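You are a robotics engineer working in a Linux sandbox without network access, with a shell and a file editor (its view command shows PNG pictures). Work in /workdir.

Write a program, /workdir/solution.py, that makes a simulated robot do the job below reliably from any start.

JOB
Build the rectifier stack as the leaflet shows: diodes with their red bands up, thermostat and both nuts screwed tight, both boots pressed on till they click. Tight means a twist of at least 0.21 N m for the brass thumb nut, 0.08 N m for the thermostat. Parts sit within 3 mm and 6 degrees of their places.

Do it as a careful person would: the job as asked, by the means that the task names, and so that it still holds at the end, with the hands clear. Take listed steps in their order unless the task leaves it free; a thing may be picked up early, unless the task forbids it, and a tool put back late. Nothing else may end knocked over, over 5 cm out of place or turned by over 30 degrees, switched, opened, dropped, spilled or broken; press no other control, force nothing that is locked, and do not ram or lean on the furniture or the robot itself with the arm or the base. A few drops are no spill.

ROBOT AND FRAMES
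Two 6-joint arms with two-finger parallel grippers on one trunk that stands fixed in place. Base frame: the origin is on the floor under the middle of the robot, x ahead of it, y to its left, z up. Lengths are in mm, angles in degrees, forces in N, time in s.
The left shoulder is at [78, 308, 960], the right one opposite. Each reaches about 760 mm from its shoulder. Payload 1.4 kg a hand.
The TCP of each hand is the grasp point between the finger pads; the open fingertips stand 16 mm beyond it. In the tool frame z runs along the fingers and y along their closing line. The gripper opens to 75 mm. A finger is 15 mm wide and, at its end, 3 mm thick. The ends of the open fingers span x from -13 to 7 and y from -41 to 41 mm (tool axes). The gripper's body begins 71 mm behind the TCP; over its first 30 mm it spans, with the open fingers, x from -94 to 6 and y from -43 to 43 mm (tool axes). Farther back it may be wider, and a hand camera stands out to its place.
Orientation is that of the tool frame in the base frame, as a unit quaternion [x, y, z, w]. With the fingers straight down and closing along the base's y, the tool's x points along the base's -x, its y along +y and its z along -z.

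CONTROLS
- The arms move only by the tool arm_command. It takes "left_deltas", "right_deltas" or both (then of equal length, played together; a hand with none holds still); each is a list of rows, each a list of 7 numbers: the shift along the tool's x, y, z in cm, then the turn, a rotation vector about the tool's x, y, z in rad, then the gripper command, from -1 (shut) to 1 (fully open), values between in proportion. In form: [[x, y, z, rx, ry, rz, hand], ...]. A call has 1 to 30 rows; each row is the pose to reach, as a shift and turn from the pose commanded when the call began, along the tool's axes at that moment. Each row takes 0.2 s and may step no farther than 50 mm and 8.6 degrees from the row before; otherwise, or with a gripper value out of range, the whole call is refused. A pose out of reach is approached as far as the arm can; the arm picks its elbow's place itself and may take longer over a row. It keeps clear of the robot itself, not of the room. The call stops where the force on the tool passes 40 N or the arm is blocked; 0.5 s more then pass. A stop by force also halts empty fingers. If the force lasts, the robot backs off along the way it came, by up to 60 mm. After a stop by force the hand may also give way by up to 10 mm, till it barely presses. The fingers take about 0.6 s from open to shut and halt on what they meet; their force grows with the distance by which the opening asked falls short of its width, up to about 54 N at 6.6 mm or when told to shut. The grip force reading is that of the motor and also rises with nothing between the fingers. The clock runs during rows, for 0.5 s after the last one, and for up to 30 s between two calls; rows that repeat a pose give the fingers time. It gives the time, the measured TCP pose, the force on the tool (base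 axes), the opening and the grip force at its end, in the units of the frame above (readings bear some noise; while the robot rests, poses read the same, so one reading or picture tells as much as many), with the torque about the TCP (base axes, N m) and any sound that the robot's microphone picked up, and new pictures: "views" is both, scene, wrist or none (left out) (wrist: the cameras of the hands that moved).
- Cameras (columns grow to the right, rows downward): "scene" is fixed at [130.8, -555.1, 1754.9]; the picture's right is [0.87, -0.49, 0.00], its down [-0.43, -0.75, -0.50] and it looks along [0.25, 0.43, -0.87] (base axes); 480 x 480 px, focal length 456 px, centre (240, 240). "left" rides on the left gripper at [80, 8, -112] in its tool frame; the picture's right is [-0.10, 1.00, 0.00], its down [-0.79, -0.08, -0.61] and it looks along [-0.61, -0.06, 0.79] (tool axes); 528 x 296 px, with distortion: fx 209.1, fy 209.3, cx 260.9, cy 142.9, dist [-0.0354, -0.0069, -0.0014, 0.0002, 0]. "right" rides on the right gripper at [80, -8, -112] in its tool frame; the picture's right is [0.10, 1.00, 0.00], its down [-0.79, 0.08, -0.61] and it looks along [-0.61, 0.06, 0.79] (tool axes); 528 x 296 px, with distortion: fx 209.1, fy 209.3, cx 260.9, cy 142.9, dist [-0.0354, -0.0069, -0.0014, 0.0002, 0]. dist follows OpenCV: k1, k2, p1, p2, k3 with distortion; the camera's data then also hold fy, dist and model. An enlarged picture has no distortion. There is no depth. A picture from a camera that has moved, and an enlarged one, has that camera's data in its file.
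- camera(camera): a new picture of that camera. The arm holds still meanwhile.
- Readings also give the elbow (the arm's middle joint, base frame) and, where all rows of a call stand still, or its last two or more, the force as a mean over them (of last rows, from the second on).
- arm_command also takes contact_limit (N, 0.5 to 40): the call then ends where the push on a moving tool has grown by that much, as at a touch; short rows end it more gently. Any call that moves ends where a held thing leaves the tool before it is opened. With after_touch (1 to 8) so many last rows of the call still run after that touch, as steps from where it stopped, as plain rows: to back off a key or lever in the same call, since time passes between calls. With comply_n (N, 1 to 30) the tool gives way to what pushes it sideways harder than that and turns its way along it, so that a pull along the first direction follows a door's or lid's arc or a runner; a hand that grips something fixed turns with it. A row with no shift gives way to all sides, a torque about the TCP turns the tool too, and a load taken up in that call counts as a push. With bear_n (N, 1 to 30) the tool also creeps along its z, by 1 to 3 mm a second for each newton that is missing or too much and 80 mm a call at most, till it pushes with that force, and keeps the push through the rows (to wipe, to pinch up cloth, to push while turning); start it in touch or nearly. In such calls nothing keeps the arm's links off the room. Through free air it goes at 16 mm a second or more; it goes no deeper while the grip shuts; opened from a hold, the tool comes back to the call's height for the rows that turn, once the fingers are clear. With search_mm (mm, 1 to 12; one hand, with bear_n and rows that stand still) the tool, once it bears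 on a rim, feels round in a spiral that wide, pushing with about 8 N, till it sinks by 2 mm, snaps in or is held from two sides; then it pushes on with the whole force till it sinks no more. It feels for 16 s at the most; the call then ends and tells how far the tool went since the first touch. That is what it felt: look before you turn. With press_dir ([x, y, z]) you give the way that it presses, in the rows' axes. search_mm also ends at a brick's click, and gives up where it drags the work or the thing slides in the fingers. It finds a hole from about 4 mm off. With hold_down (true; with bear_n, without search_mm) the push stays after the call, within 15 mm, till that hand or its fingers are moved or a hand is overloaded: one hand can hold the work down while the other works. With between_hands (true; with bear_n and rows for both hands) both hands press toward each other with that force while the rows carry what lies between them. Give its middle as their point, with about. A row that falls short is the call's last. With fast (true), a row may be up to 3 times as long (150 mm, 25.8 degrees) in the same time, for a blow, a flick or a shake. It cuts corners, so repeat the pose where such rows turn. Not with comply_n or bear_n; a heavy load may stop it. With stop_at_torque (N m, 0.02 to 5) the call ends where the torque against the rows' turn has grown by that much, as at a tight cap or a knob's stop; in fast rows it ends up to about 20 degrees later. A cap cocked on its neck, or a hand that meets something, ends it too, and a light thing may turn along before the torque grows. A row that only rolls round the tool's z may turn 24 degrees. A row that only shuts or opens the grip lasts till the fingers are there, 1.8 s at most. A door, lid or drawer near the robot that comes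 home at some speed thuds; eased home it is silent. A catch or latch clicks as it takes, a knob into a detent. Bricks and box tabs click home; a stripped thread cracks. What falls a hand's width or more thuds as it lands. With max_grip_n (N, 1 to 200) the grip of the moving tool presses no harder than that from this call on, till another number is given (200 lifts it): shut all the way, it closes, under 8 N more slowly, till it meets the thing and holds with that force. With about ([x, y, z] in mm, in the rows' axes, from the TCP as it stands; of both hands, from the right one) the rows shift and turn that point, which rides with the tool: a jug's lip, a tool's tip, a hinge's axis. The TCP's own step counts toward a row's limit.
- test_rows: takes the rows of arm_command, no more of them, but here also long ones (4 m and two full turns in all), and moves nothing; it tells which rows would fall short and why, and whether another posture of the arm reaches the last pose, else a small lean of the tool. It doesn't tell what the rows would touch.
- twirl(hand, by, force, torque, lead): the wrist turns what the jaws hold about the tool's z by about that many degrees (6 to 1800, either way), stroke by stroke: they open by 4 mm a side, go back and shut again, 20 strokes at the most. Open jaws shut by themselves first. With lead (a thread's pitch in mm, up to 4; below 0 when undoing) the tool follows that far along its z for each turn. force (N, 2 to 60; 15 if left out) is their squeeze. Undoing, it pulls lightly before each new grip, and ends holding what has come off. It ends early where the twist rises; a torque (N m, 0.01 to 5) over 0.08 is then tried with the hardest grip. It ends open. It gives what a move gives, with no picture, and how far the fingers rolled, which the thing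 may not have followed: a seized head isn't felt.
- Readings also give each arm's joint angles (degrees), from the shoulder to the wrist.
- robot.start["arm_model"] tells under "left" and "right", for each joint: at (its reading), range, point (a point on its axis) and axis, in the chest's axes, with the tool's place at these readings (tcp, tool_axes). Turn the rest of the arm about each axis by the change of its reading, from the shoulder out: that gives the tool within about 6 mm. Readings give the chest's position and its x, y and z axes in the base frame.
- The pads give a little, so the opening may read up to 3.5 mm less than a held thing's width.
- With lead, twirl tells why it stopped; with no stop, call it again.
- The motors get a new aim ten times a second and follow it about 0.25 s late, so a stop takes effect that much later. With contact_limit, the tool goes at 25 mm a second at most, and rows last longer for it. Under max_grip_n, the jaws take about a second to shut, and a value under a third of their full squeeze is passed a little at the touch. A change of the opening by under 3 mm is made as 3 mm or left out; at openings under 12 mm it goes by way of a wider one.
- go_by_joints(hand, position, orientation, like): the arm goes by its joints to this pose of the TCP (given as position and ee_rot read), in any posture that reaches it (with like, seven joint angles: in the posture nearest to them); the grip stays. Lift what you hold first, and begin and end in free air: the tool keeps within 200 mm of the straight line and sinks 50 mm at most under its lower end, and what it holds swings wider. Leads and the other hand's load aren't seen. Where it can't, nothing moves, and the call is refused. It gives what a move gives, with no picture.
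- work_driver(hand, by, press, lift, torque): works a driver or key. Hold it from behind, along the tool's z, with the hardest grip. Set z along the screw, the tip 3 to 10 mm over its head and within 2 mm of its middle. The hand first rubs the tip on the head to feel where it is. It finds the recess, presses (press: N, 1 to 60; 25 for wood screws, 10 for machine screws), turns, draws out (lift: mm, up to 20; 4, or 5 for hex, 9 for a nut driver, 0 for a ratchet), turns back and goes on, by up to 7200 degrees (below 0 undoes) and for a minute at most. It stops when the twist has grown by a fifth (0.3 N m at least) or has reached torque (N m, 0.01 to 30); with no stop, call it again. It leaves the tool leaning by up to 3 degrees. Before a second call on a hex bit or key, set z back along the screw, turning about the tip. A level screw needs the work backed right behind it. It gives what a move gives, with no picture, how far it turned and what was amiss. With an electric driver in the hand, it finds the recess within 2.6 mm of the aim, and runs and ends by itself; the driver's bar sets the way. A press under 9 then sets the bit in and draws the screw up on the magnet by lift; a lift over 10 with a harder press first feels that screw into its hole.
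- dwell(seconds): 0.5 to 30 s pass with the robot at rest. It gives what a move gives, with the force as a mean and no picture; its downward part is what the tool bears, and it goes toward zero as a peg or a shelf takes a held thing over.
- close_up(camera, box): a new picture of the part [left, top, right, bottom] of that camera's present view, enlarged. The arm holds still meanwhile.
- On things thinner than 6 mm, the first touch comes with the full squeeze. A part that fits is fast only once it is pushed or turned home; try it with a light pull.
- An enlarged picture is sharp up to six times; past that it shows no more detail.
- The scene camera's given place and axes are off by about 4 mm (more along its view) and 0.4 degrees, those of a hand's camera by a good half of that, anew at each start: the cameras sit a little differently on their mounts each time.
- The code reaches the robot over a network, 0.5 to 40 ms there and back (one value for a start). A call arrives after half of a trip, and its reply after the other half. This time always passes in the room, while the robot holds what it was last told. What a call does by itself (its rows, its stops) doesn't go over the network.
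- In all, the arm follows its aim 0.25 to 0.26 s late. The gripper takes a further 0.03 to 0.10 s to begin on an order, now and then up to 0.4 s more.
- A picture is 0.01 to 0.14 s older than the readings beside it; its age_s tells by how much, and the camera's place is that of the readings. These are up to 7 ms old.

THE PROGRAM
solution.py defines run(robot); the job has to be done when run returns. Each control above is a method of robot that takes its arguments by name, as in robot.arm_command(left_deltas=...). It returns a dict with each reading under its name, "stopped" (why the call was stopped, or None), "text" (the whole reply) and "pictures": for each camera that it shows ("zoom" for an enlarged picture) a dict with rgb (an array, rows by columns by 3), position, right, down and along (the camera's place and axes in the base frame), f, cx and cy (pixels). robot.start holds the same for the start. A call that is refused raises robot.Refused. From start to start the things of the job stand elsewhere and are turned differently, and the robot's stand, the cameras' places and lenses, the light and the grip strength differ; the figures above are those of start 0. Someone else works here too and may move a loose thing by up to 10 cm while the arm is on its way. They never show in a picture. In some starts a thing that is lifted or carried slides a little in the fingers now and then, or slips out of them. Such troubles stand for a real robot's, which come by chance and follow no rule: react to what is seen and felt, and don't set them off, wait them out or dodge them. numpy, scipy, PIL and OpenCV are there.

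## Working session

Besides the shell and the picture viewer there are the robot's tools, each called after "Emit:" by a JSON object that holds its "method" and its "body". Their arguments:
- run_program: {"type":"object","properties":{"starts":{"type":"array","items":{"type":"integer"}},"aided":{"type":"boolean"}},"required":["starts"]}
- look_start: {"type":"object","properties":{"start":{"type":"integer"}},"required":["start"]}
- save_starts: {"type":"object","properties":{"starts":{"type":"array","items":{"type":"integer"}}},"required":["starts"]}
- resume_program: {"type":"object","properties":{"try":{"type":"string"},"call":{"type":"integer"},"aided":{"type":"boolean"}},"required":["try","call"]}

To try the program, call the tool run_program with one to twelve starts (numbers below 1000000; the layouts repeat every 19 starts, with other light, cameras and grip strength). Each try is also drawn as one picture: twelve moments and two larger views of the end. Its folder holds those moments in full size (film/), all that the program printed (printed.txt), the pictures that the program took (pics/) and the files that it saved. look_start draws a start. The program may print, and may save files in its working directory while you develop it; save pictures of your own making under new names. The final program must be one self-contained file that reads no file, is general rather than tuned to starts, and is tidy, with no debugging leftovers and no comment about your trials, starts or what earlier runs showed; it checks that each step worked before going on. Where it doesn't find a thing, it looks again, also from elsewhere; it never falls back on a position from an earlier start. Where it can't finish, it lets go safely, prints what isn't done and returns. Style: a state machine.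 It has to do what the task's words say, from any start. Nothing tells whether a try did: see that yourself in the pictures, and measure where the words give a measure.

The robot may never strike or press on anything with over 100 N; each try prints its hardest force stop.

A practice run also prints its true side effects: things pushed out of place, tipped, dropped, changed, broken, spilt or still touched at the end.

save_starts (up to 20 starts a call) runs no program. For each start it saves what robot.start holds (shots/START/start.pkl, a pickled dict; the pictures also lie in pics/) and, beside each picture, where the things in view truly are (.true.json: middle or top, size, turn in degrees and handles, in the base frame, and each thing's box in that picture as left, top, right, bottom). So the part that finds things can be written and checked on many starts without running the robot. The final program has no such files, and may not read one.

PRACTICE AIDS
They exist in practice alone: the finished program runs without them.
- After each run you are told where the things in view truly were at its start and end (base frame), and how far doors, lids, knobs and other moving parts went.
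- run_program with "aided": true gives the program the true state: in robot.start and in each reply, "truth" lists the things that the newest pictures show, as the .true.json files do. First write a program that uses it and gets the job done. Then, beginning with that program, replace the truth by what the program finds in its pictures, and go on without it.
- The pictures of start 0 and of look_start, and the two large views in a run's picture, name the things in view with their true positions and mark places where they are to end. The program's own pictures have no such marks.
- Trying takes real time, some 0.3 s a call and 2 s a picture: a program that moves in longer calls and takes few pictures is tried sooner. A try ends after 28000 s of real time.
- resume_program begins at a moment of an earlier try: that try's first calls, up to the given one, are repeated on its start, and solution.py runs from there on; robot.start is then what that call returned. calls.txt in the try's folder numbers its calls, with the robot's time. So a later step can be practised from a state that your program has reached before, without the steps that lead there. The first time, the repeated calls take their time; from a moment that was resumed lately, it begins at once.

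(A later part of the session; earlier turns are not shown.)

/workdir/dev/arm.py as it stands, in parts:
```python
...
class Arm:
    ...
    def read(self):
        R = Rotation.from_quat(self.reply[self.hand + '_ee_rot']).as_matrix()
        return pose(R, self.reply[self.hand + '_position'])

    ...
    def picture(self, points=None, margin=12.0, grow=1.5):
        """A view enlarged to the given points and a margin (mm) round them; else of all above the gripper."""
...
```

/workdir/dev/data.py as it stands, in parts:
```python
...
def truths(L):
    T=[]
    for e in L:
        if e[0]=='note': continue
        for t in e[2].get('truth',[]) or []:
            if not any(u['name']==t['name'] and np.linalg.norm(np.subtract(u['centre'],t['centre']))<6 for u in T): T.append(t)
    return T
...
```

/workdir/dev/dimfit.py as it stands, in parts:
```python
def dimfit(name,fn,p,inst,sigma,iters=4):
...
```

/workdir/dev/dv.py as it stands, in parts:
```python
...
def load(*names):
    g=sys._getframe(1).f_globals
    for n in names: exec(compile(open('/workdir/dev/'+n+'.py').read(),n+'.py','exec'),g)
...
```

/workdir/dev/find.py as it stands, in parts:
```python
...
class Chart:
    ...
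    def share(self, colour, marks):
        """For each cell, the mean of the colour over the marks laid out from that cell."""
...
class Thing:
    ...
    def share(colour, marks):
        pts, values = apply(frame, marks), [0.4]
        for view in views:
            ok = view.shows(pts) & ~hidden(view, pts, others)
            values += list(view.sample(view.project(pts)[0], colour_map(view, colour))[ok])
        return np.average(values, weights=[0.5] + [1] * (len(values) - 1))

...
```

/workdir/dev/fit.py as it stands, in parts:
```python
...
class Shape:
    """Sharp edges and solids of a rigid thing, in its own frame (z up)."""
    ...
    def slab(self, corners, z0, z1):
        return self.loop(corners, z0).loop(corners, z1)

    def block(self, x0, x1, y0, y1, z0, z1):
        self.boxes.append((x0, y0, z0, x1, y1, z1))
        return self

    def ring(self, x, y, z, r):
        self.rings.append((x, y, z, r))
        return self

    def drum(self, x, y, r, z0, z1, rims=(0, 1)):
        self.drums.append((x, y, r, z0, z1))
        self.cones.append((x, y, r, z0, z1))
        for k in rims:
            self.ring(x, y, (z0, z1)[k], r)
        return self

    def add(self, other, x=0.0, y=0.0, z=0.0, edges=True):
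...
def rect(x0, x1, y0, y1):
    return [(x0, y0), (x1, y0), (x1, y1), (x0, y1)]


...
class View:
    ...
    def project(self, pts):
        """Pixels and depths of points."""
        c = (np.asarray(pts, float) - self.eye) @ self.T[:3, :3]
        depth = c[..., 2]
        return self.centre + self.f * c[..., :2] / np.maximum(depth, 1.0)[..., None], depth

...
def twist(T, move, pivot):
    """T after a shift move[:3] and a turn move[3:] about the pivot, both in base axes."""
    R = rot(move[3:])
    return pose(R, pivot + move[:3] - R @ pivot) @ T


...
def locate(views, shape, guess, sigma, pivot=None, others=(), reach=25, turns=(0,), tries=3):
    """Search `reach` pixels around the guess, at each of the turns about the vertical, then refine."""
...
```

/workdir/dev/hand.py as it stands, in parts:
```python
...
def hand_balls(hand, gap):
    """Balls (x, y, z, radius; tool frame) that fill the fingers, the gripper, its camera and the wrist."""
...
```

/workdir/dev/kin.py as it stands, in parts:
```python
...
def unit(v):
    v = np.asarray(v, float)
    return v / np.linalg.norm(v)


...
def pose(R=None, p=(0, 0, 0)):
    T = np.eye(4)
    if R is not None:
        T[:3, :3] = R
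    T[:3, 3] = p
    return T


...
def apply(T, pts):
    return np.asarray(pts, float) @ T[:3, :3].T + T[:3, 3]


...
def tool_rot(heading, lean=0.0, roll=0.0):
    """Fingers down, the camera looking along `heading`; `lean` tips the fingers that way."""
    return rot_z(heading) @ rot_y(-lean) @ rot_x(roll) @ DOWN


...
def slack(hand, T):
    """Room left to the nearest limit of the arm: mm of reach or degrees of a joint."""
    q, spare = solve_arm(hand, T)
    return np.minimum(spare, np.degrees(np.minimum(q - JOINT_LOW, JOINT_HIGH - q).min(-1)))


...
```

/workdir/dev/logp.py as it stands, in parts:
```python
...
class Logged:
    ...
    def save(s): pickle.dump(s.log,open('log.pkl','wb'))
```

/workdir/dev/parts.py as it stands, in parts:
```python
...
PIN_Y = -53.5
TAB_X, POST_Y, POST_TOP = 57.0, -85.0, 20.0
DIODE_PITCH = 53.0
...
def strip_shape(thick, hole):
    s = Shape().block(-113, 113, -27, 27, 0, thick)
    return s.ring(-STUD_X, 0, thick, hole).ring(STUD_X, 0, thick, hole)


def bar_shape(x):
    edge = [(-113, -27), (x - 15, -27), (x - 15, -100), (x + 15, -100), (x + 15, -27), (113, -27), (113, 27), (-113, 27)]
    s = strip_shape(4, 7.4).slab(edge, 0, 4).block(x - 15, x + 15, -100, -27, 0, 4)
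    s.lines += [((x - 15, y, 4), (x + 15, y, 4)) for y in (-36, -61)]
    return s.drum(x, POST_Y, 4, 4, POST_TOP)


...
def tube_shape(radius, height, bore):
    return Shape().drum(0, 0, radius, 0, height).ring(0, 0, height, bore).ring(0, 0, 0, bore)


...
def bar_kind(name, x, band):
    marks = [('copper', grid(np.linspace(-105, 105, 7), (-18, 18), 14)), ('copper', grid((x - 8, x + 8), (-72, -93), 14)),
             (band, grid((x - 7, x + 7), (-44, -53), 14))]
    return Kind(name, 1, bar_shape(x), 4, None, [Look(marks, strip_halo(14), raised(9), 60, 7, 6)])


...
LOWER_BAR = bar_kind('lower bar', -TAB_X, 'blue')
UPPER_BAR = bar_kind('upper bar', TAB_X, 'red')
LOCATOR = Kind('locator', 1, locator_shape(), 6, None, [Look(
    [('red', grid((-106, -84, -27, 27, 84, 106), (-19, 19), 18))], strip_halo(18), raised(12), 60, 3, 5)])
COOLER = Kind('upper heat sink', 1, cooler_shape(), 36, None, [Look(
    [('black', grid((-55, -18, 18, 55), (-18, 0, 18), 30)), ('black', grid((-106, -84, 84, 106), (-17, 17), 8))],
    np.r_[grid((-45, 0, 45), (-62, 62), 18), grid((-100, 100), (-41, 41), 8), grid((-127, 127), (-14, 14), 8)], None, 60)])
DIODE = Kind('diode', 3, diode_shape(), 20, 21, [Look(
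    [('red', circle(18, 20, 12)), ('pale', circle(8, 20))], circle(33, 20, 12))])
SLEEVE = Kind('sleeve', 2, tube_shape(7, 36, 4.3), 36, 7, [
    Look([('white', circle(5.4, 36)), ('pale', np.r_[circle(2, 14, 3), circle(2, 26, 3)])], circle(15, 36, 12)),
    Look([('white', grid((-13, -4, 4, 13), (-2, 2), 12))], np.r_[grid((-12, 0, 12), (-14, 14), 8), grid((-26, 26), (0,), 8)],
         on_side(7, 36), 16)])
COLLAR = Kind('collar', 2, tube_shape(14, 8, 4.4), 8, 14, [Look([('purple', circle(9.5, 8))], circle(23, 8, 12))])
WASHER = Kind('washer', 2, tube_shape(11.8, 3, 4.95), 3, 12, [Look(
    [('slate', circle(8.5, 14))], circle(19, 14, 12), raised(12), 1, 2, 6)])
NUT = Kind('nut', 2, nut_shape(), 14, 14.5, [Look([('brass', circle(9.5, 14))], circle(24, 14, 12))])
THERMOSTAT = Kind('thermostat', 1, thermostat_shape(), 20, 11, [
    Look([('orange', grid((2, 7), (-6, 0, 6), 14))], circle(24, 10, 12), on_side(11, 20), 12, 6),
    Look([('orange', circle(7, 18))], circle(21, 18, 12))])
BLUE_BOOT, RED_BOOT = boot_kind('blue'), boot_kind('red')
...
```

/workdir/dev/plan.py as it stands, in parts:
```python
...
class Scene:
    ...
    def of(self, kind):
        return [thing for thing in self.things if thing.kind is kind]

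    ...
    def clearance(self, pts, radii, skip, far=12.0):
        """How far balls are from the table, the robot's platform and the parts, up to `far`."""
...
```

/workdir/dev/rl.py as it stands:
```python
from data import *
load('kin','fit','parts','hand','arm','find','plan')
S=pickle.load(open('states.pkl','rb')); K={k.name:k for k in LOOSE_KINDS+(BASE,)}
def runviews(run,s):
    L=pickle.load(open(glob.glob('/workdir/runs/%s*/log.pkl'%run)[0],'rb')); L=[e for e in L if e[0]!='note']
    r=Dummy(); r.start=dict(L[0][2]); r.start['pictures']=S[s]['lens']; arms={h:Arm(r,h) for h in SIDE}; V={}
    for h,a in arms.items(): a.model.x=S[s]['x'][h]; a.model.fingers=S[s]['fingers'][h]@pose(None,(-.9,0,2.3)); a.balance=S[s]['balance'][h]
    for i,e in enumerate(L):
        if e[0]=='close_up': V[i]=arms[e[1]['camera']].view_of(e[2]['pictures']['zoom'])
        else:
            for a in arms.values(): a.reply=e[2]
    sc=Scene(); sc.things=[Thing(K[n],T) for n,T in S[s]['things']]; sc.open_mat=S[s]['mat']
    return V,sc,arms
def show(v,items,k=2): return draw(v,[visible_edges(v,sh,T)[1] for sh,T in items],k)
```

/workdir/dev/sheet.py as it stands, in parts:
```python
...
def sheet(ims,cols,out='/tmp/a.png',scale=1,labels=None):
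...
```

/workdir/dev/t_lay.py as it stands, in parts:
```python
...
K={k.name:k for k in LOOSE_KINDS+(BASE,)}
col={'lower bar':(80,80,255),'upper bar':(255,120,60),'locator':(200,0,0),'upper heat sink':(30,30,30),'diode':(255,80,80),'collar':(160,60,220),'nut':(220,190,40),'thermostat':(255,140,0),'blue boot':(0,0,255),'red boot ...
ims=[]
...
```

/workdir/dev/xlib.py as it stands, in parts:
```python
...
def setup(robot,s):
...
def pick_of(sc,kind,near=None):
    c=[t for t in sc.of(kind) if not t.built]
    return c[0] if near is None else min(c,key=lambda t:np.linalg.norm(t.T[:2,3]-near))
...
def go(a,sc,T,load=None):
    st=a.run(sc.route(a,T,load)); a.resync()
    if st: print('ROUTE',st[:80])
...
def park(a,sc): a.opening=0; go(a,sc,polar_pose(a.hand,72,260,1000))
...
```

View /tmp/a.png

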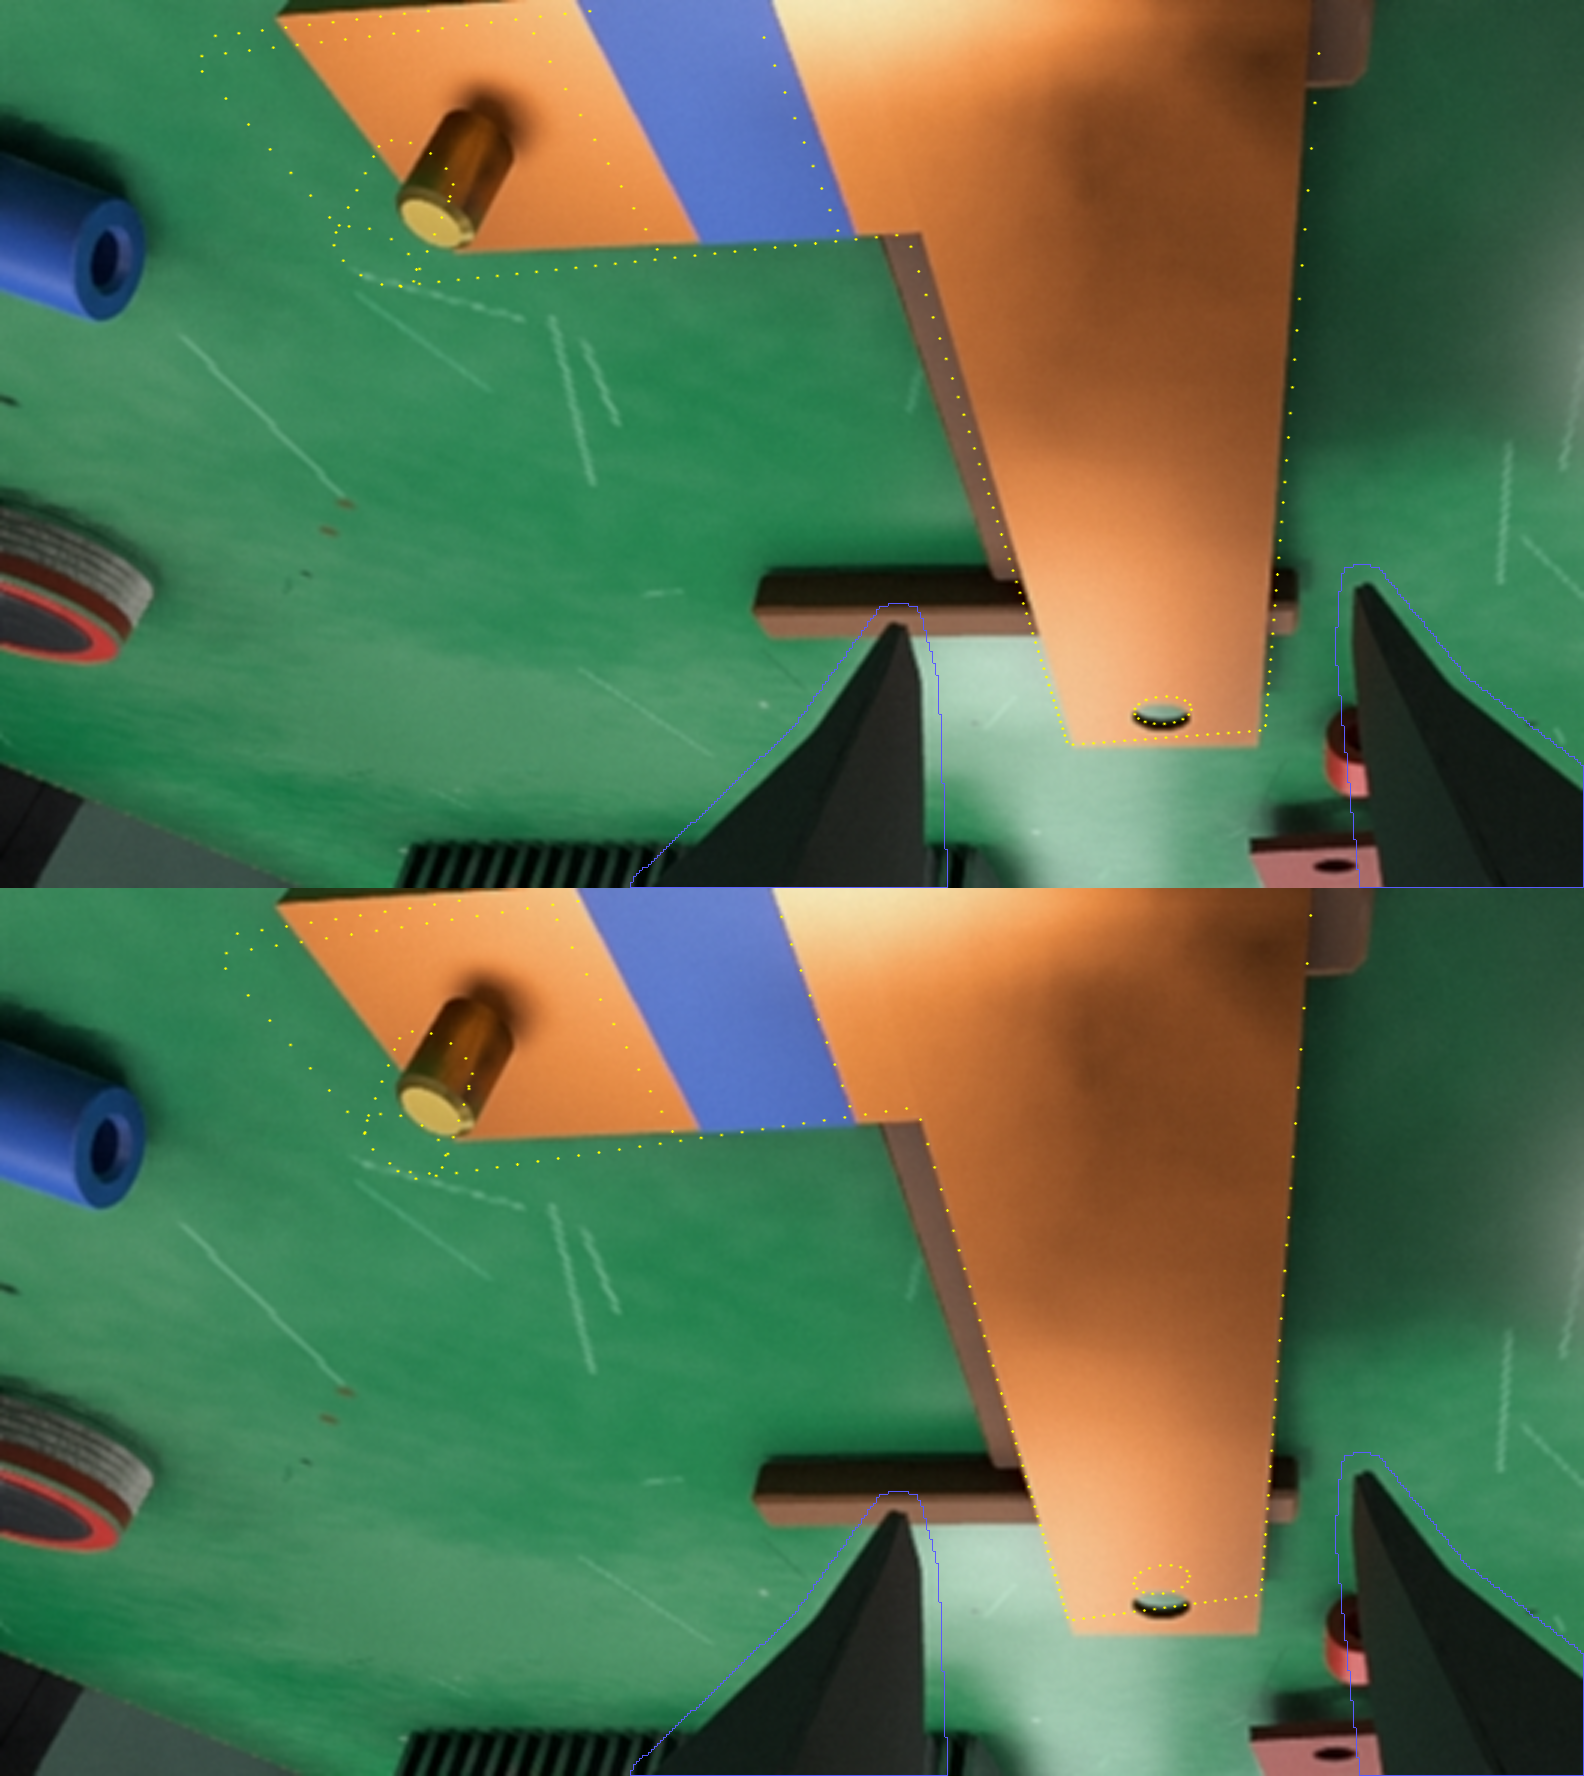

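```bash
cd /workdir/dev; cat dimfit.py | head -50; python3 - <<'E'
import pickle
A=pickle.load(open('/workdir/dev/truths.pkl','rb')); d={}
for s in A:
    for t in A[s]: d.setdefault(t['name'],set()).add(tuple(t['size']))
for k,v in d.items(): print(k,sorted(v)[:3])
E
cat >> plan.py <<'E'
E
cat > x4.py <<'E'

def run(robot):
    robot=Logged(robot)
    try:
        arms,sc=setup(robot,2); rng=np.random.default_rng(0)
        for h,kinds in (('right',[(UPPER_BAR,None),(THERMOSTAT,None),(NUT,(370,-550)),(WASHER,(531,-564)),(COLLAR,(441,-567)),(SLEEVE,(447,-249)),(LOCATOR,None)]),('left',[(LOWER_BAR,None),(DIODE,(311,178)),(BLUE_BOOT,None),(COOLER,None)])):
            a=arms[h]; a.opening=75
            for kind,near in kinds:
                t=pick_of(sc,kind,near); robot.tag=kind.name; got=[]
                for n in range(4000):
                    R=tool_rot(rng.uniform(-3.2,3.2),rng.uniform(-.45,.6)); ray=R@a.model.mount[:3,:3]@unit([0,-.35,1]); d=(165 if kind.radius else 240)+n/30
                    T=pose(R,t.middle-d*ray-R@a.model.mount[:3,3])
                    if T[2,3]<800 or a.model.slack(T)<6 or any(ray@r>.93+n/80000 for r in got): continue
                    b=hand_balls(h,75)
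                    if sc.clearance(apply(T,b[:,:3]),b[:,3],[],30).min()<25: continue
                    got.append(ray); go(a,sc,T); a.picture(t.corners,margin=8)
                    if len(got)==4: break
            park(a,sc)
    finally: robot.save()
E
./mk.sh kin.py fit.py parts.py hand.py arm.py find.py plan.py logp.py xlib.py x4.py
```

```text
def dimfit(name,fn,p,inst,sigma,iters=4):
    p=np.array(p,float)
    for it in range(iters):
        Js=[];os_=[];sh=[]; shape=fn(p); H=0;g=0
        for v,T,oth in inst:
            piv=apply(T,[0,0,5]); f=locate([v],shape,T,sigma,piv,oth,reach=int(4*v.f/np.linalg.norm(piv-v.eye))+3); sh.append(f.share)
            if f.share<.3: continue
            pts,px,n=visible_edges(v,shape,f.T,oth); off,cl=find_edges(v,px,n,2.5); J=[]
            for k in range(len(p)):
                q=p.copy();q[k]+=1e-5; px2=visible_edges(v,fn(q),f.T,oth)[1]
                J.append(((px2-px)*n).sum(1)/1e-5 if len(px2)==len(px) and np.abs(px2-px).max()<.01 else np.zeros(len(px)))
            for k in range(6):
                m=np.zeros(6);m[k]=1e-5; J.append(((v.project(apply(twist(np.eye(4),m,piv),pts))[0]-px)*n).sum(1)/1e-5)
            J=np.array(J).T; w=cl/(1+(off/.8)**2)**2/.4**2; N=len(p)
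            Hh=J.T@(w[:,None]*J); gg=J.T@(w*off); Pr=np.diag(1/(np.array(sigma)*np.repeat([1,np.pi/180],3))**2); Hh[N:,N:]+=Pr
            m=np.r_[apply(f.T@inv(T),piv)-piv,rotvec(f.T[:3,:3]@T[:3,:3].T)]; gg[N:]-=Pr@m
            S=Hh[:N,N:]@np.linalg.inv(Hh[N:,N:]); H=H+Hh[:N,:N]-S@Hh[N:,:N]; g=g+gg[:N]-S@gg[N:]
        p=p+np.linalg.solve(H+np.eye(len(p)),g)
    print(name,len(inst),p,'+-',np.sqrt(np.diag(np.linalg.inv(H+1e-3*np.eye(len(p))))).round(2),'share',np.median(sh).round(2)); return p
def S(): return Shape()
def barf(x):
    def f(p):
        L,Wd,t,hr,tw,tl,b0,b1,py,pr,pz=p
        e=[(-L,-Wd),(x-tw,-Wd),(x-tw,-tl),(x+tw,-tl),(x+tw,-Wd),(L,-Wd),(L,Wd),(-L,Wd)]
        s=S().block(-L,L,-Wd,Wd,4-t,4).ring(-97.5,0,4,hr).ring(97.5,0,4,hr).slab(e,4-t,4).block(x-tw,x+tw,-tl,-Wd,4-t,4)
        s.lines+=[((x-tw,y,4),(x+tw,y,4)) for y in (-b0,-b1)]
        return s.drum(x,-py,pr,4,pz)
    return f
def coolf(p):
    L,Wd,t,hr,fx,h=p
    s=S().block(-L,L,-Wd,Wd,0,t).ring(-97.5,0,t,hr).ring(97.5,0,t,hr).slab(rect(-L,L,-Wd,Wd),0,t).block(-fx,fx,-Wd,Wd,t,h)
    s.lines+=[((x,y,t),(x,y,h)) for x in (-fx,fx) for y in (-Wd,Wd)]+[((x,-Wd,z),(x,Wd,z)) for x in (-fx,fx) for z in (t,h)]
    return s
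def locf(p):
    L,Wd,t,hr,br,pit=p
    s=S().block(-L,L,-Wd,Wd,6-t,6).ring(-97.5,0,6,hr).ring(97.5,0,6,hr).slab(rect(-L,L,-Wd,Wd),6-t,6)
    for k in(-1,0,1): s.ring(k*pit,0,6,br)
    return s
tube=lambda p:tube_shape(*p)
DIM={'thermostat':(lambda p:S().drum(0,0,p[0],p[1],p[2]).drum(0,0,p[3],p[4],p[1],rims=(0,)).ring(0,0,p[4],p[5]),[11,8,19,9,-1.5,2.5]),
'diode':(lambda p:S().drum(0,0,p[0],p[1],p[2]).drum(0,0,p[3],p[2],20,rims=(1,)).ring(0,0,20,p[4]),[21,2,18,20,15.7]),
'sleeve':(tube,[7,36,4.3]),'collar':(tube,[14,8,4.4]),'washer':(tube,[12,3,5]),'nut':(tube,[14.5,14,4.3]),
'boot':(lambda p:S().drum(0,0,p[0],0,p[1]).drum(0,0,p[2],p[1],p[3],rims=(1,)).ring(0,0,0,p[4]),[9.5,19.5,7,23,4.4]),
'lower bar':(barf(-57),[113,27,4,7.75,15,100,36,61,85,4,20]),'upper bar':(barf(57),[113,27,4,7.75,15,100,36,61,85,4,20]),
'upper heat sink':(coolf,[113,27,8,7.3,69,36]),'locator':(locf,[113,27,6,7.75,21.75,53])}
lower heat sink [(240.0, 140.0, 110.0)]
lower bus bar [(226.0, 117.0, 20.0)]
upper bus bar [(226.0, 117.0, 20.0)]
diode locator [(226.0, 54.0, 6.0)]
disc diode [(42.0, 42.0, 20.0)]
upper heat sink [(226.0, 54.0, 36.0)]
stud sleeve [(14.0, 14.0, 36.0)]
insulating collar [(28.0, 28.0, 8.0)]
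thrust washer [(24.0, 24.0, 3.0)]
blue terminal boot [(19.0, 19.0, 23.0)]
red terminal boot [(19.0, 19.0, 23.0)]
brass thumb nut [(29.0, 29.0, 14.0)]
```

Emit:
{"method": "resume_program", "body": {"try": "010_start2", "call": 90}}

```text
start 2: the program ran to its end; ended at 330 s after 86 calls; force stops 0; side effects: none; picture: runs/016_start2/film.png
truly, at the start (base frame, mm): lower heat sink middle [387.0, -81.0, 785.0], turned 3.0 degrees; lower bus bar middle [538.0, 231.0, 752.0], turned -87.0 degrees; upper bus bar middle [374.0, -385.0, 747.0], turned 165.0 degrees; diode locator middle [657.0, -60.0, 745.0], turned -77.0 degrees; disc diode middle [506.0, 402.0, 740.0], turned 152.0 degrees; disc diode middle [311.0, 178.0, 740.0], turned 143.0 degrees; disc diode middle [237.0, 316.0, 740.0], turned 146.0 degrees; upper heat sink middle [757.0, 346.0, 748.0], turned -82.0 degrees; stud sleeve middle [447.0, -249.0, 748.0], turned -160.0 degrees; insulating collar middle [635.0, -599.0, 734.0], turned 177.0 degrees; thrust washer middle [531.0, -564.0, 743.0], turned -70.0 degrees; stud sleeve middle [636.0, -284.0, 748.0], turned -71.0 degrees; insulating collar middle [441.0, -567.0, 734.0], turned 84.0 degrees; thrust washer middle [579.0, -546.0, 743.0], turned -70.0 degrees; blue terminal boot middle [407.0, 268.0, 739.0], turned -32.0 degrees; red terminal boot middle [632.0, 105.0, 739.0], turned 98.0 degrees
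truly, at the end (base frame, mm): lower heat sink middle [387.0, -81.0, 785.0], turned 3.0 degrees; lower bus bar middle [538.0, 231.0, 752.0], turned -87.0 degrees; upper bus bar middle [374.0, -385.0, 747.0], turned 165.0 degrees; diode locator middle [657.0, -60.0, 745.0], turned -77.0 degrees; disc diode middle [506.0, 402.0, 740.0], turned 152.0 degrees; disc diode middle [311.0, 178.0, 740.0], turned 143.0 degrees; upper heat sink middle [757.0, 346.0, 748.0], turned -82.0 degrees; stud sleeve middle [447.0, -249.0, 748.0], turned -160.0 degrees; insulating collar middle [635.0, -599.0, 734.0], turned 177.0 degrees; thrust washer middle [531.0, -564.0, 743.0], turned -70.0 degrees; stud sleeve middle [636.0, -284.0, 748.0], turned -71.0 degrees; insulating collar middle [441.0, -567.0, 734.0], turned 84.0 degrees; thrust washer middle [579.0, -546.0, 743.0], turned -70.0 degrees; blue terminal boot middle [407.0, 268.0, 739.0], turned -32.0 degrees; red terminal boot middle [632.0, 105.0, 739.0], turned 98.0 degrees; brass thumb nut middle [709.0, -466.0, 737.0], turned 114.0 degrees
```

```bash
cd /workdir/dev; python3 - <<'E'
import re
s=open('parts.py').read()
s=s.replace("57.0, -85.0, 20.0","57.0, -76.0, 20.0").replace("-100)","-90)").replace("-100, -27","-90, -27").replace("(-36, -61)","(-34, -56)").replace("(-72, -93)","(-64, -85)").replace("(-44, -53)","(-41, -50)")
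open('parts.py','w').write(s)
s=open('rl.py').read().replace("e[2]['pictures']['zoom'])","e[2]['pictures']['zoom']); V[i].tag=e[3]"); open('rl.py','w').write(s)
E
cat > t4.py <<'E'
from rl import *
V,sc,arms=runviews('016',2); ims=[]
for tag in dict.fromkeys(v.tag for v in V.values()):
    vs=[v for v in V.values() if v.tag==tag]
    for v in vs[:3]: ims.append(v.rgb)
sheet(ims,6,scale=.62)
E
python3 t4.py
```

```text
(no output)
```

View /tmp/a.png

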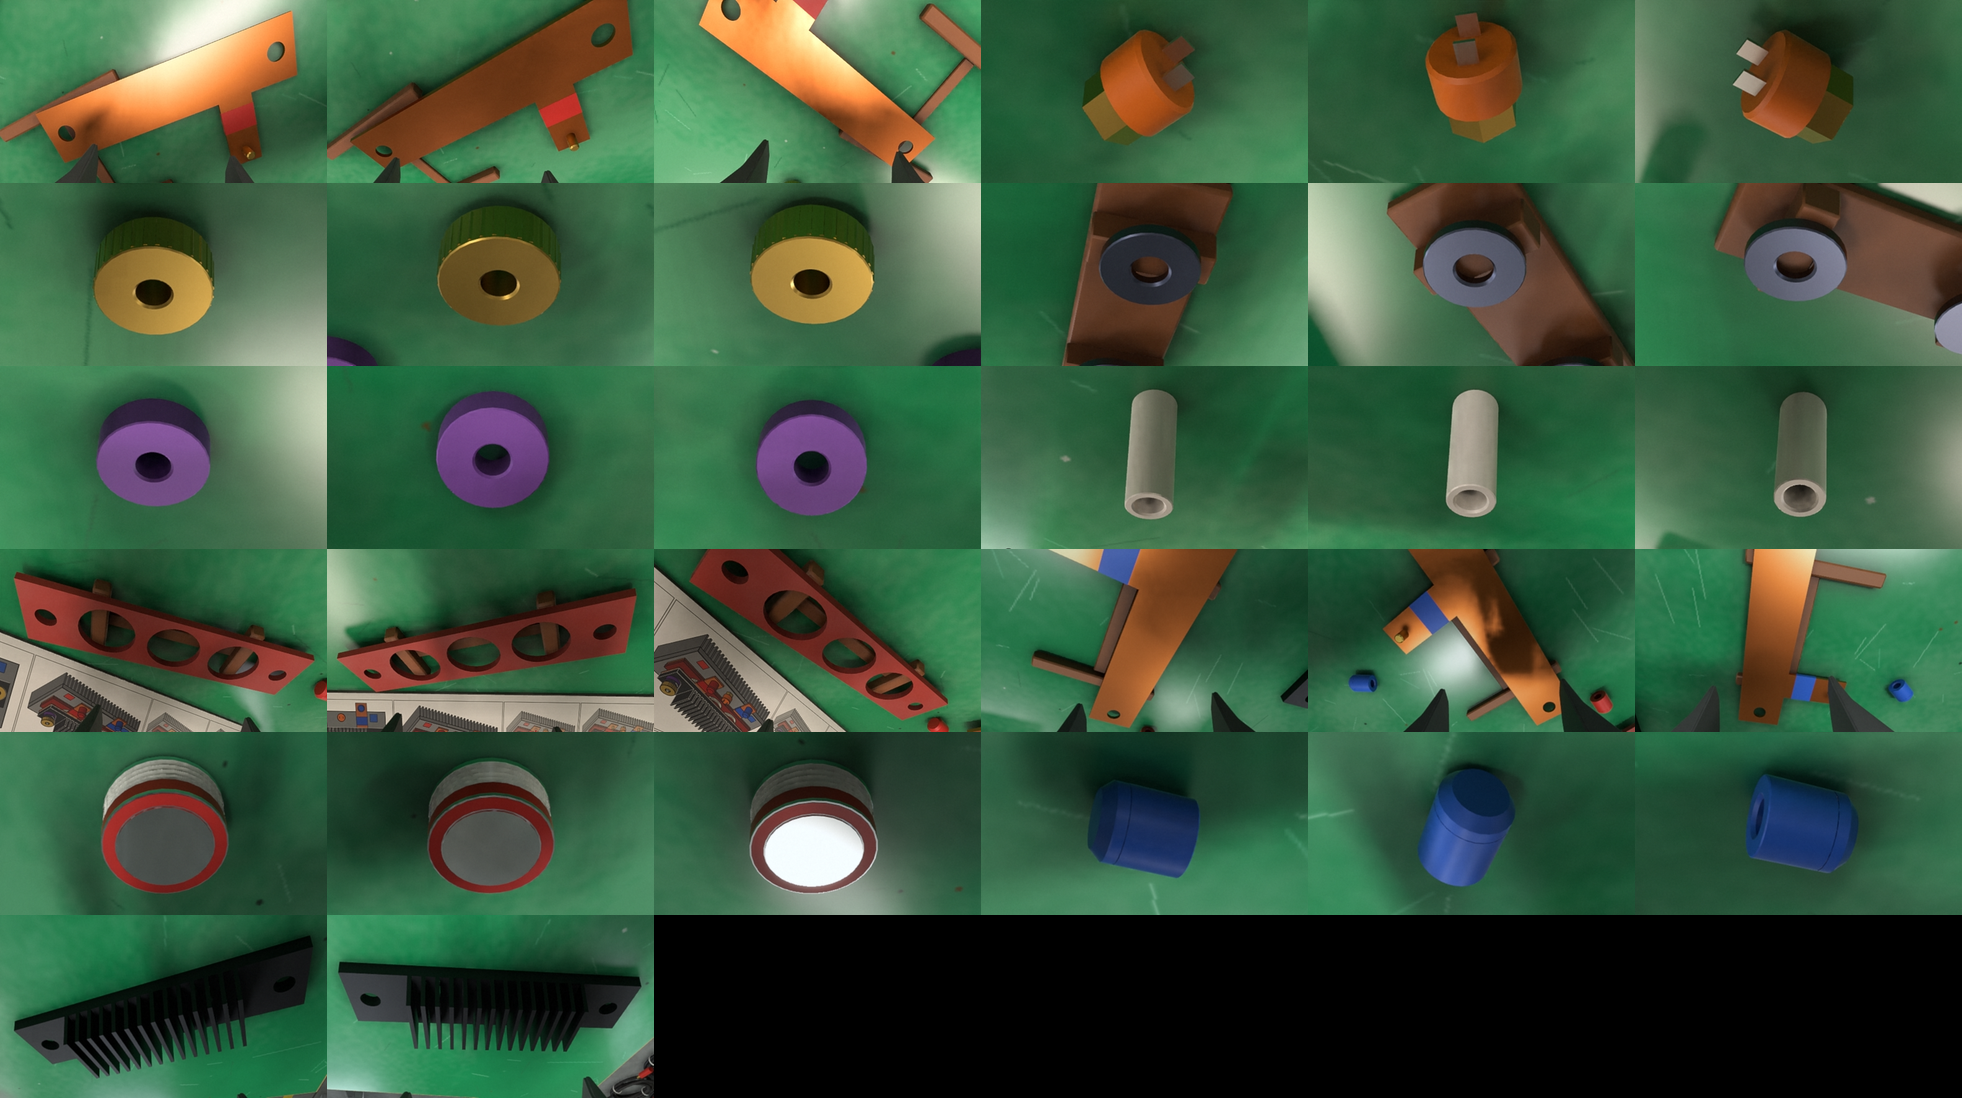

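```bash
cd /workdir/dev; cat > t5.py <<'E'
from rl import *
V,sc,arms=runviews('016',2); SS=S
src=open('dimfit.py').read(); exec(src[:src.index('def S()')])
def barf(x):
    def f(p):
        hr,tw,b0,b1,py,pr,tx=p; X=np.sign(x)*tx
        e=[(-113,-27),(X-tw,-27),(X-tw,-90),(X+tw,-90),(X+tw,-27),(113,-27),(113,27),(-113,27)]
        s=strip_shape(4,hr).slab(e,0,4).block(X-tw,X+tw,-90,-27,0,4)
        s.lines+=[((X-tw,y,4),(X+tw,y,4)) for y in (-b0,-b1)]
        return s.drum(X,-py,pr,4,19,rims=(0,)).ring(X,-py,20,3.1)
    return f
def coolf(p):
    t,hr,fx=p
    s=strip_shape(t,hr).slab(rect(-113,113,-27,27),0,t).block(-fx,fx,-27,27,t,36)
    s.lines+=[((x,y,t),(x,y,36)) for x in (-fx,fx) for y in (-27,27)]+[((x,-27,z),(x,27,z)) for x in (-fx,fx) for z in (t,36)]
    return s
def locf(p):
    s=strip_shape(6,p[0]).slab(rect(-113,113,-27,27),0,6)
    for k in(-1,0,1): s.ring(k*p[2],0,6,p[1])
    return s
D={'lower bar':(barf(-1),[7.4,15,34,56,76,4,57]),'upper bar':(barf(1),[7.4,15,34,56,76,4,57]),'upper heat sink':(coolf,[8,7.2,66.5]),'locator':(locf,[7.3,21.4,53]),
'sleeve':(lambda p:tube_shape(7,p[1],p[0]),[4.5,36]),'collar':(lambda p:tube_shape(14,p[1],p[0]),[4.5,8]),'washer':(lambda p:tube_shape(12,p[1],p[0]),[4.9,3]),
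'nut':(lambda p:Shape().drum(0,0,p[0],p[1],14).ring(0,0,14,p[2]),[14.4,4,4.4]),
'diode':(lambda p:Shape().drum(0,0,p[0],p[1],17,rims=(0,)).drum(0,0,21,17,p[2],rims=(1,)).ring(0,0,20,p[3]),[21,1,19,16.3]),
'blue boot':(lambda p:Shape().drum(0,0,p[0],0,p[1]).drum(0,0,p[2],p[1],23,rims=(1,)).ring(0,0,0,p[3]),[9.4,20,6.9,4.6]),
'thermostat':(lambda p:Shape().drum(0,0,p[0],p[1],p[2]).ring(0,0,p[2]+p[4],p[3]),[11,9,19.5,10,1])}
ims=[]
for tag,(fn,p) in D.items():
    vs=[v for v in V.values() if v.tag==tag]
    if not vs: continue
    t=min(sc.of(K[tag]),key=lambda t:np.linalg.norm(vs[0].project(t.middle)[0]-(264,148)))
    f=locate(vs,fn(p),t.T,(3,3,3,4,4,6),t.middle,reach=25,tries=6)
    print(tag,f.share.round(2),f.T[:3,3],f.T[:3,2])
    p=dimfit(tag,fn,p,[(v,f.T,()) for v in vs],(1,1,1,.5,.5,.5))
    g=locate(vs[1:2],fn(p),f.T,(1,1,1,.5,.5,.5),t.middle,reach=6); ims.append(show(vs[1],[(fn(p),g.T)]))
sheet(ims,3,scale=.6)
E
python3 t5.py
```

```text
lower bar 0.42 [571.91 236.28 741.46] [ 0.05 -0.    1.  ]
lower bar 4 [ 7.27 15.15 34.9  57.27 76.07  3.73 56.81] +- [0.07 0.03 0.08 0.09 0.14 0.07 0.16] share 0.56
upper bar 0.41 [ 367.98 -415.92  739.74] [-0.04  0.05  1.  ]
upper bar 4 [ 7.39 15.06 34.   55.84 76.13  3.86 57.14] +- [0.03 0.02 0.07 0.09 0.08 0.04 0.05] share 0.56
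upper heat sink 0.34 [756.29 353.69 732.7 ] [-0.01  0.    1.  ]
upper heat sink 2 [ 9.62  7.24 65.94] +- [0.04 0.04 0.03] share 0.77
locator 0.46 [656.99 -54.64 740.86] [-0.    0.01  1.  ]
locator 3 [ 7.23 21.4  52.94] +- [0.04 0.01 0.02] share 0.9
sleeve 0.37 [ 447.39 -246.38  730.35] [-0.01  0.    1.  ]
sleeve 4 [ 4.4  35.31] +- [0.01 0.06] share 0.78
collar 0.31 [ 443.07 -563.09  728.49] [0.02 0.03 1.  ]
collar 4 [4.49 7.46] +- [0.01 0.02] share 0.71
washer 0.35 [ 532.84 -558.22  739.51] [ 0.01 -0.01  1.  ]
washer 4 [5.12 3.05] +- [0.01 0.02] share 0.7
nut 0.29 [ 372.16 -547.93  729.37] [ 0.01 -0.01  1.  ]
nut 4 [14.31  4.17  4.35] +- [0.04 0.03 0.02] share 0.53
diode 0.44 [308.31 181.74 730.06] [-0.01 -0.02  1.  ]
diode 4 [20.97  1.25 19.   16.26] +- [0.02 0.04 0.02 0.01] share 0.67
blue boot 0.26 [413.85 266.36 739.48] [-0.84  0.54  0.03]
blue boot 4 [ 9.56 20.02  6.99  5.39] +- [0.01 0.01 0.01 0.02] share 0.68
thermostat 0.17 [ 593.14 -211.06  741.68] [-0.74 -0.66 -0.08]
thermostat 4 [10.99  8.87 19.46 10.    0.99] +- [0.07 1.08 1.05 0.07 0.04] share 0.27
```

View /tmp/a.png

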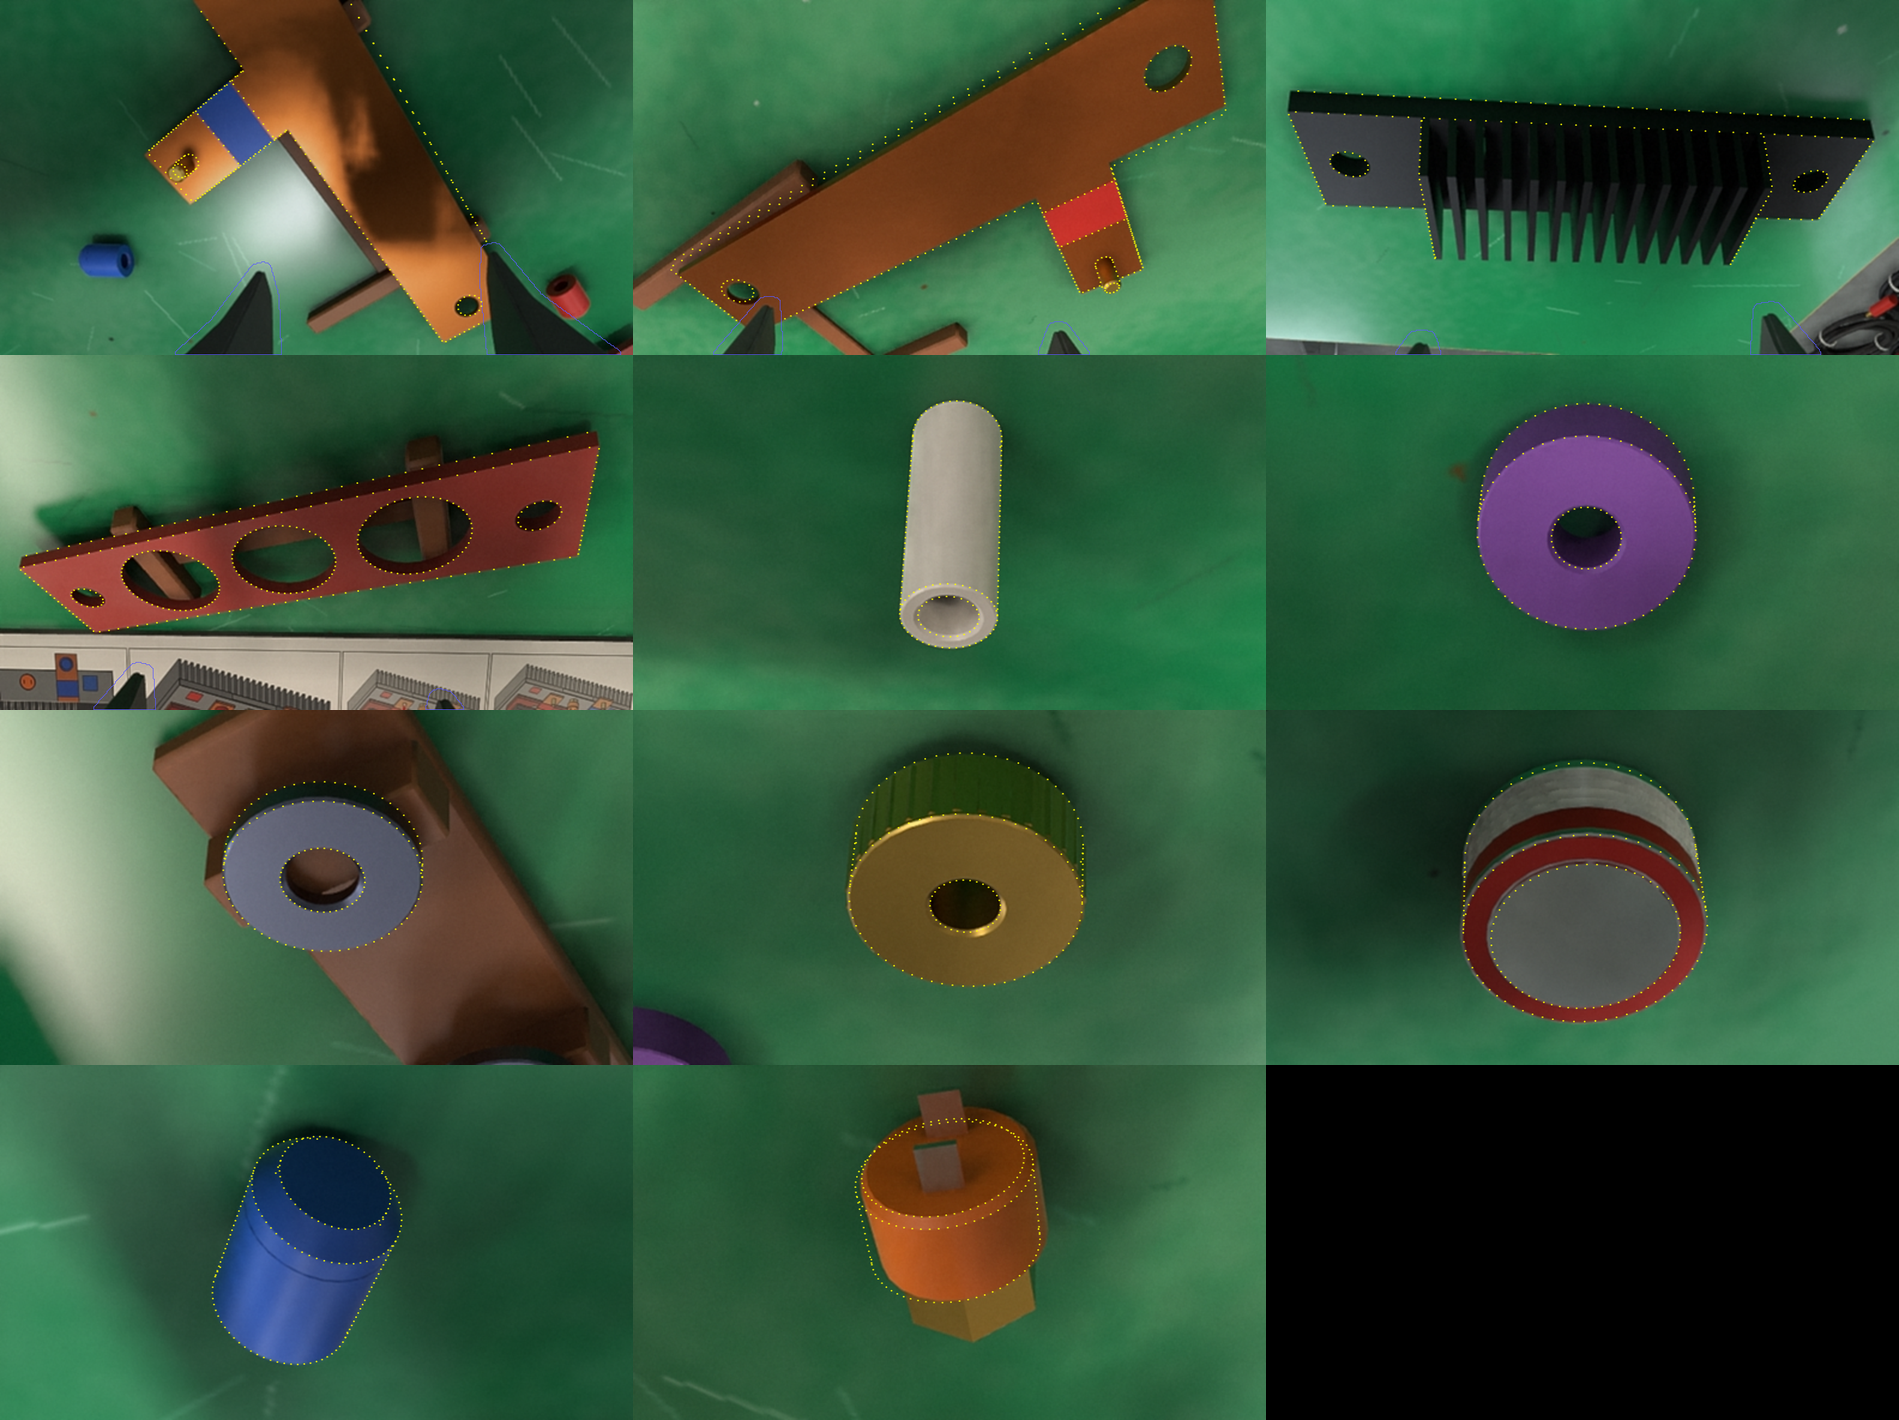

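```bash
cd /workdir/dev; cat > t6.py <<'E'
exec(open('t5.py').read().split("def barf")[0])
def barf(x):
    def f(p):
        hr,tw,b0,b1,py,pr,tx,W,tl=p; X=np.sign(x)*tx
        e=[(-113,-W),(X-tw,-W),(X-tw,-tl),(X+tw,-tl),(X+tw,-W),(113,-W),(113,W),(-113,W)]
        s=Shape().block(-113,113,-W,W,0,4).ring(-97.5,0,4,hr).ring(97.5,0,4,hr).slab(e,0,4).block(X-tw,X+tw,-tl,-W,0,4)
        s.lines+=[((X-tw,y,4),(X+tw,y,4)) for y in (-b0,-b1)]
        return s.drum(X,-py,pr,4,19,rims=(0,)).ring(X,-py,20,3.1)
    return f
ims=[]
for tag,fn,p in (('lower bar',barf(-1),[7.3,15,36,58,78,3.9,57,25,92]),('upper bar',barf(1),[7.3,15,36,58,78,3.9,57,25,92])):
    vs=[v for v in V.values() if v.tag==tag]; t=sc.of(K[tag])[0]
    f=locate(vs,fn(p),t.T,(3,3,3,4,4,6),t.middle,reach=25,tries=6); print(tag,f.share.round(2),f.T[:3,3],f.T[:3,2])
    p=dimfit(tag,fn,p,[(v,f.T,()) for v in vs],(1,1,1,.5,.5,.5))
vs=[v for v in V.values() if v.tag=='thermostat']; t=sc.of(THERMOSTAT)[0]
fn=lambda p:Shape().drum(0,0,p[0],9,p[1]).drum(0,0,p[2],p[1],p[3],rims=(1,))
p=[11,20,10,21]; best=None
for a in (-20,-10,0,10,20):
    f=locate(vs[:2],fn(p),twist(t.T,np.r_[0,0,0,0,0,np.radians(a)],t.middle),(3,3,3,10,10,10),t.middle,reach=25,tries=6)
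    if best is None or f.share>best.share: best=f
print(best.share,best.T)
p=dimfit('th',fn,p,[(v,best.T,()) for v in vs],(1.5,1.5,1.5,2,2,2))
for v in vs:
    g=locate([v],fn(p),best.T,(1.5,1.5,1.5,2,2,2),t.middle,reach=14); print(g.share,g.T[:3,2]); ims.append(show(v,[(fn(p),g.T),(Shape().ring(0,0,0,9.2).ring(0,0,0,8),g.T)]))
sheet(ims,2,scale=.7)
E
python3 t6.py
```

```text
lower bar 0.55 [570.68 236.14 743.  ] [-0.   -0.01  1.  ]
lower bar 4 [ 7.23 15.27 36.66 56.37 78.18  3.97 56.48 25.21 92.29] +- [0.04 0.03 1.45 0.08 0.09 0.04 0.12 0.03 0.08] share 0.81
upper bar 0.57 [ 367.91 -414.1   738.67] [-0.05  0.05  1.  ]
upper bar 4 [ 7.46 15.13 36.46 56.   77.69  3.89 56.35 24.97 91.65] +- [0.03 0.02 0.3  0.08 0.1  0.04 0.05 0.02 0.14] share 0.79
0.3498907103482192 [[   0.01    0.7    -0.72  593.36]
 [  -0.     -0.72   -0.7  -209.71]
 [  -1.      0.01   -0.01  740.37]
 [   0.      0.      0.      1.  ]]
th 4 [11.04 20.09  9.98 21.1 ] +- [0.05 0.05 0.04 0.05] share 0.69
0.6836145934872304 [-0.72 -0.7  -0.  ]
0.7010803219056267 [-0.72 -0.7   0.01]
0.7158591473632342 [-0.72 -0.7   0.  ]
0.6100559062221248 [-0.72 -0.69  0.01]
```

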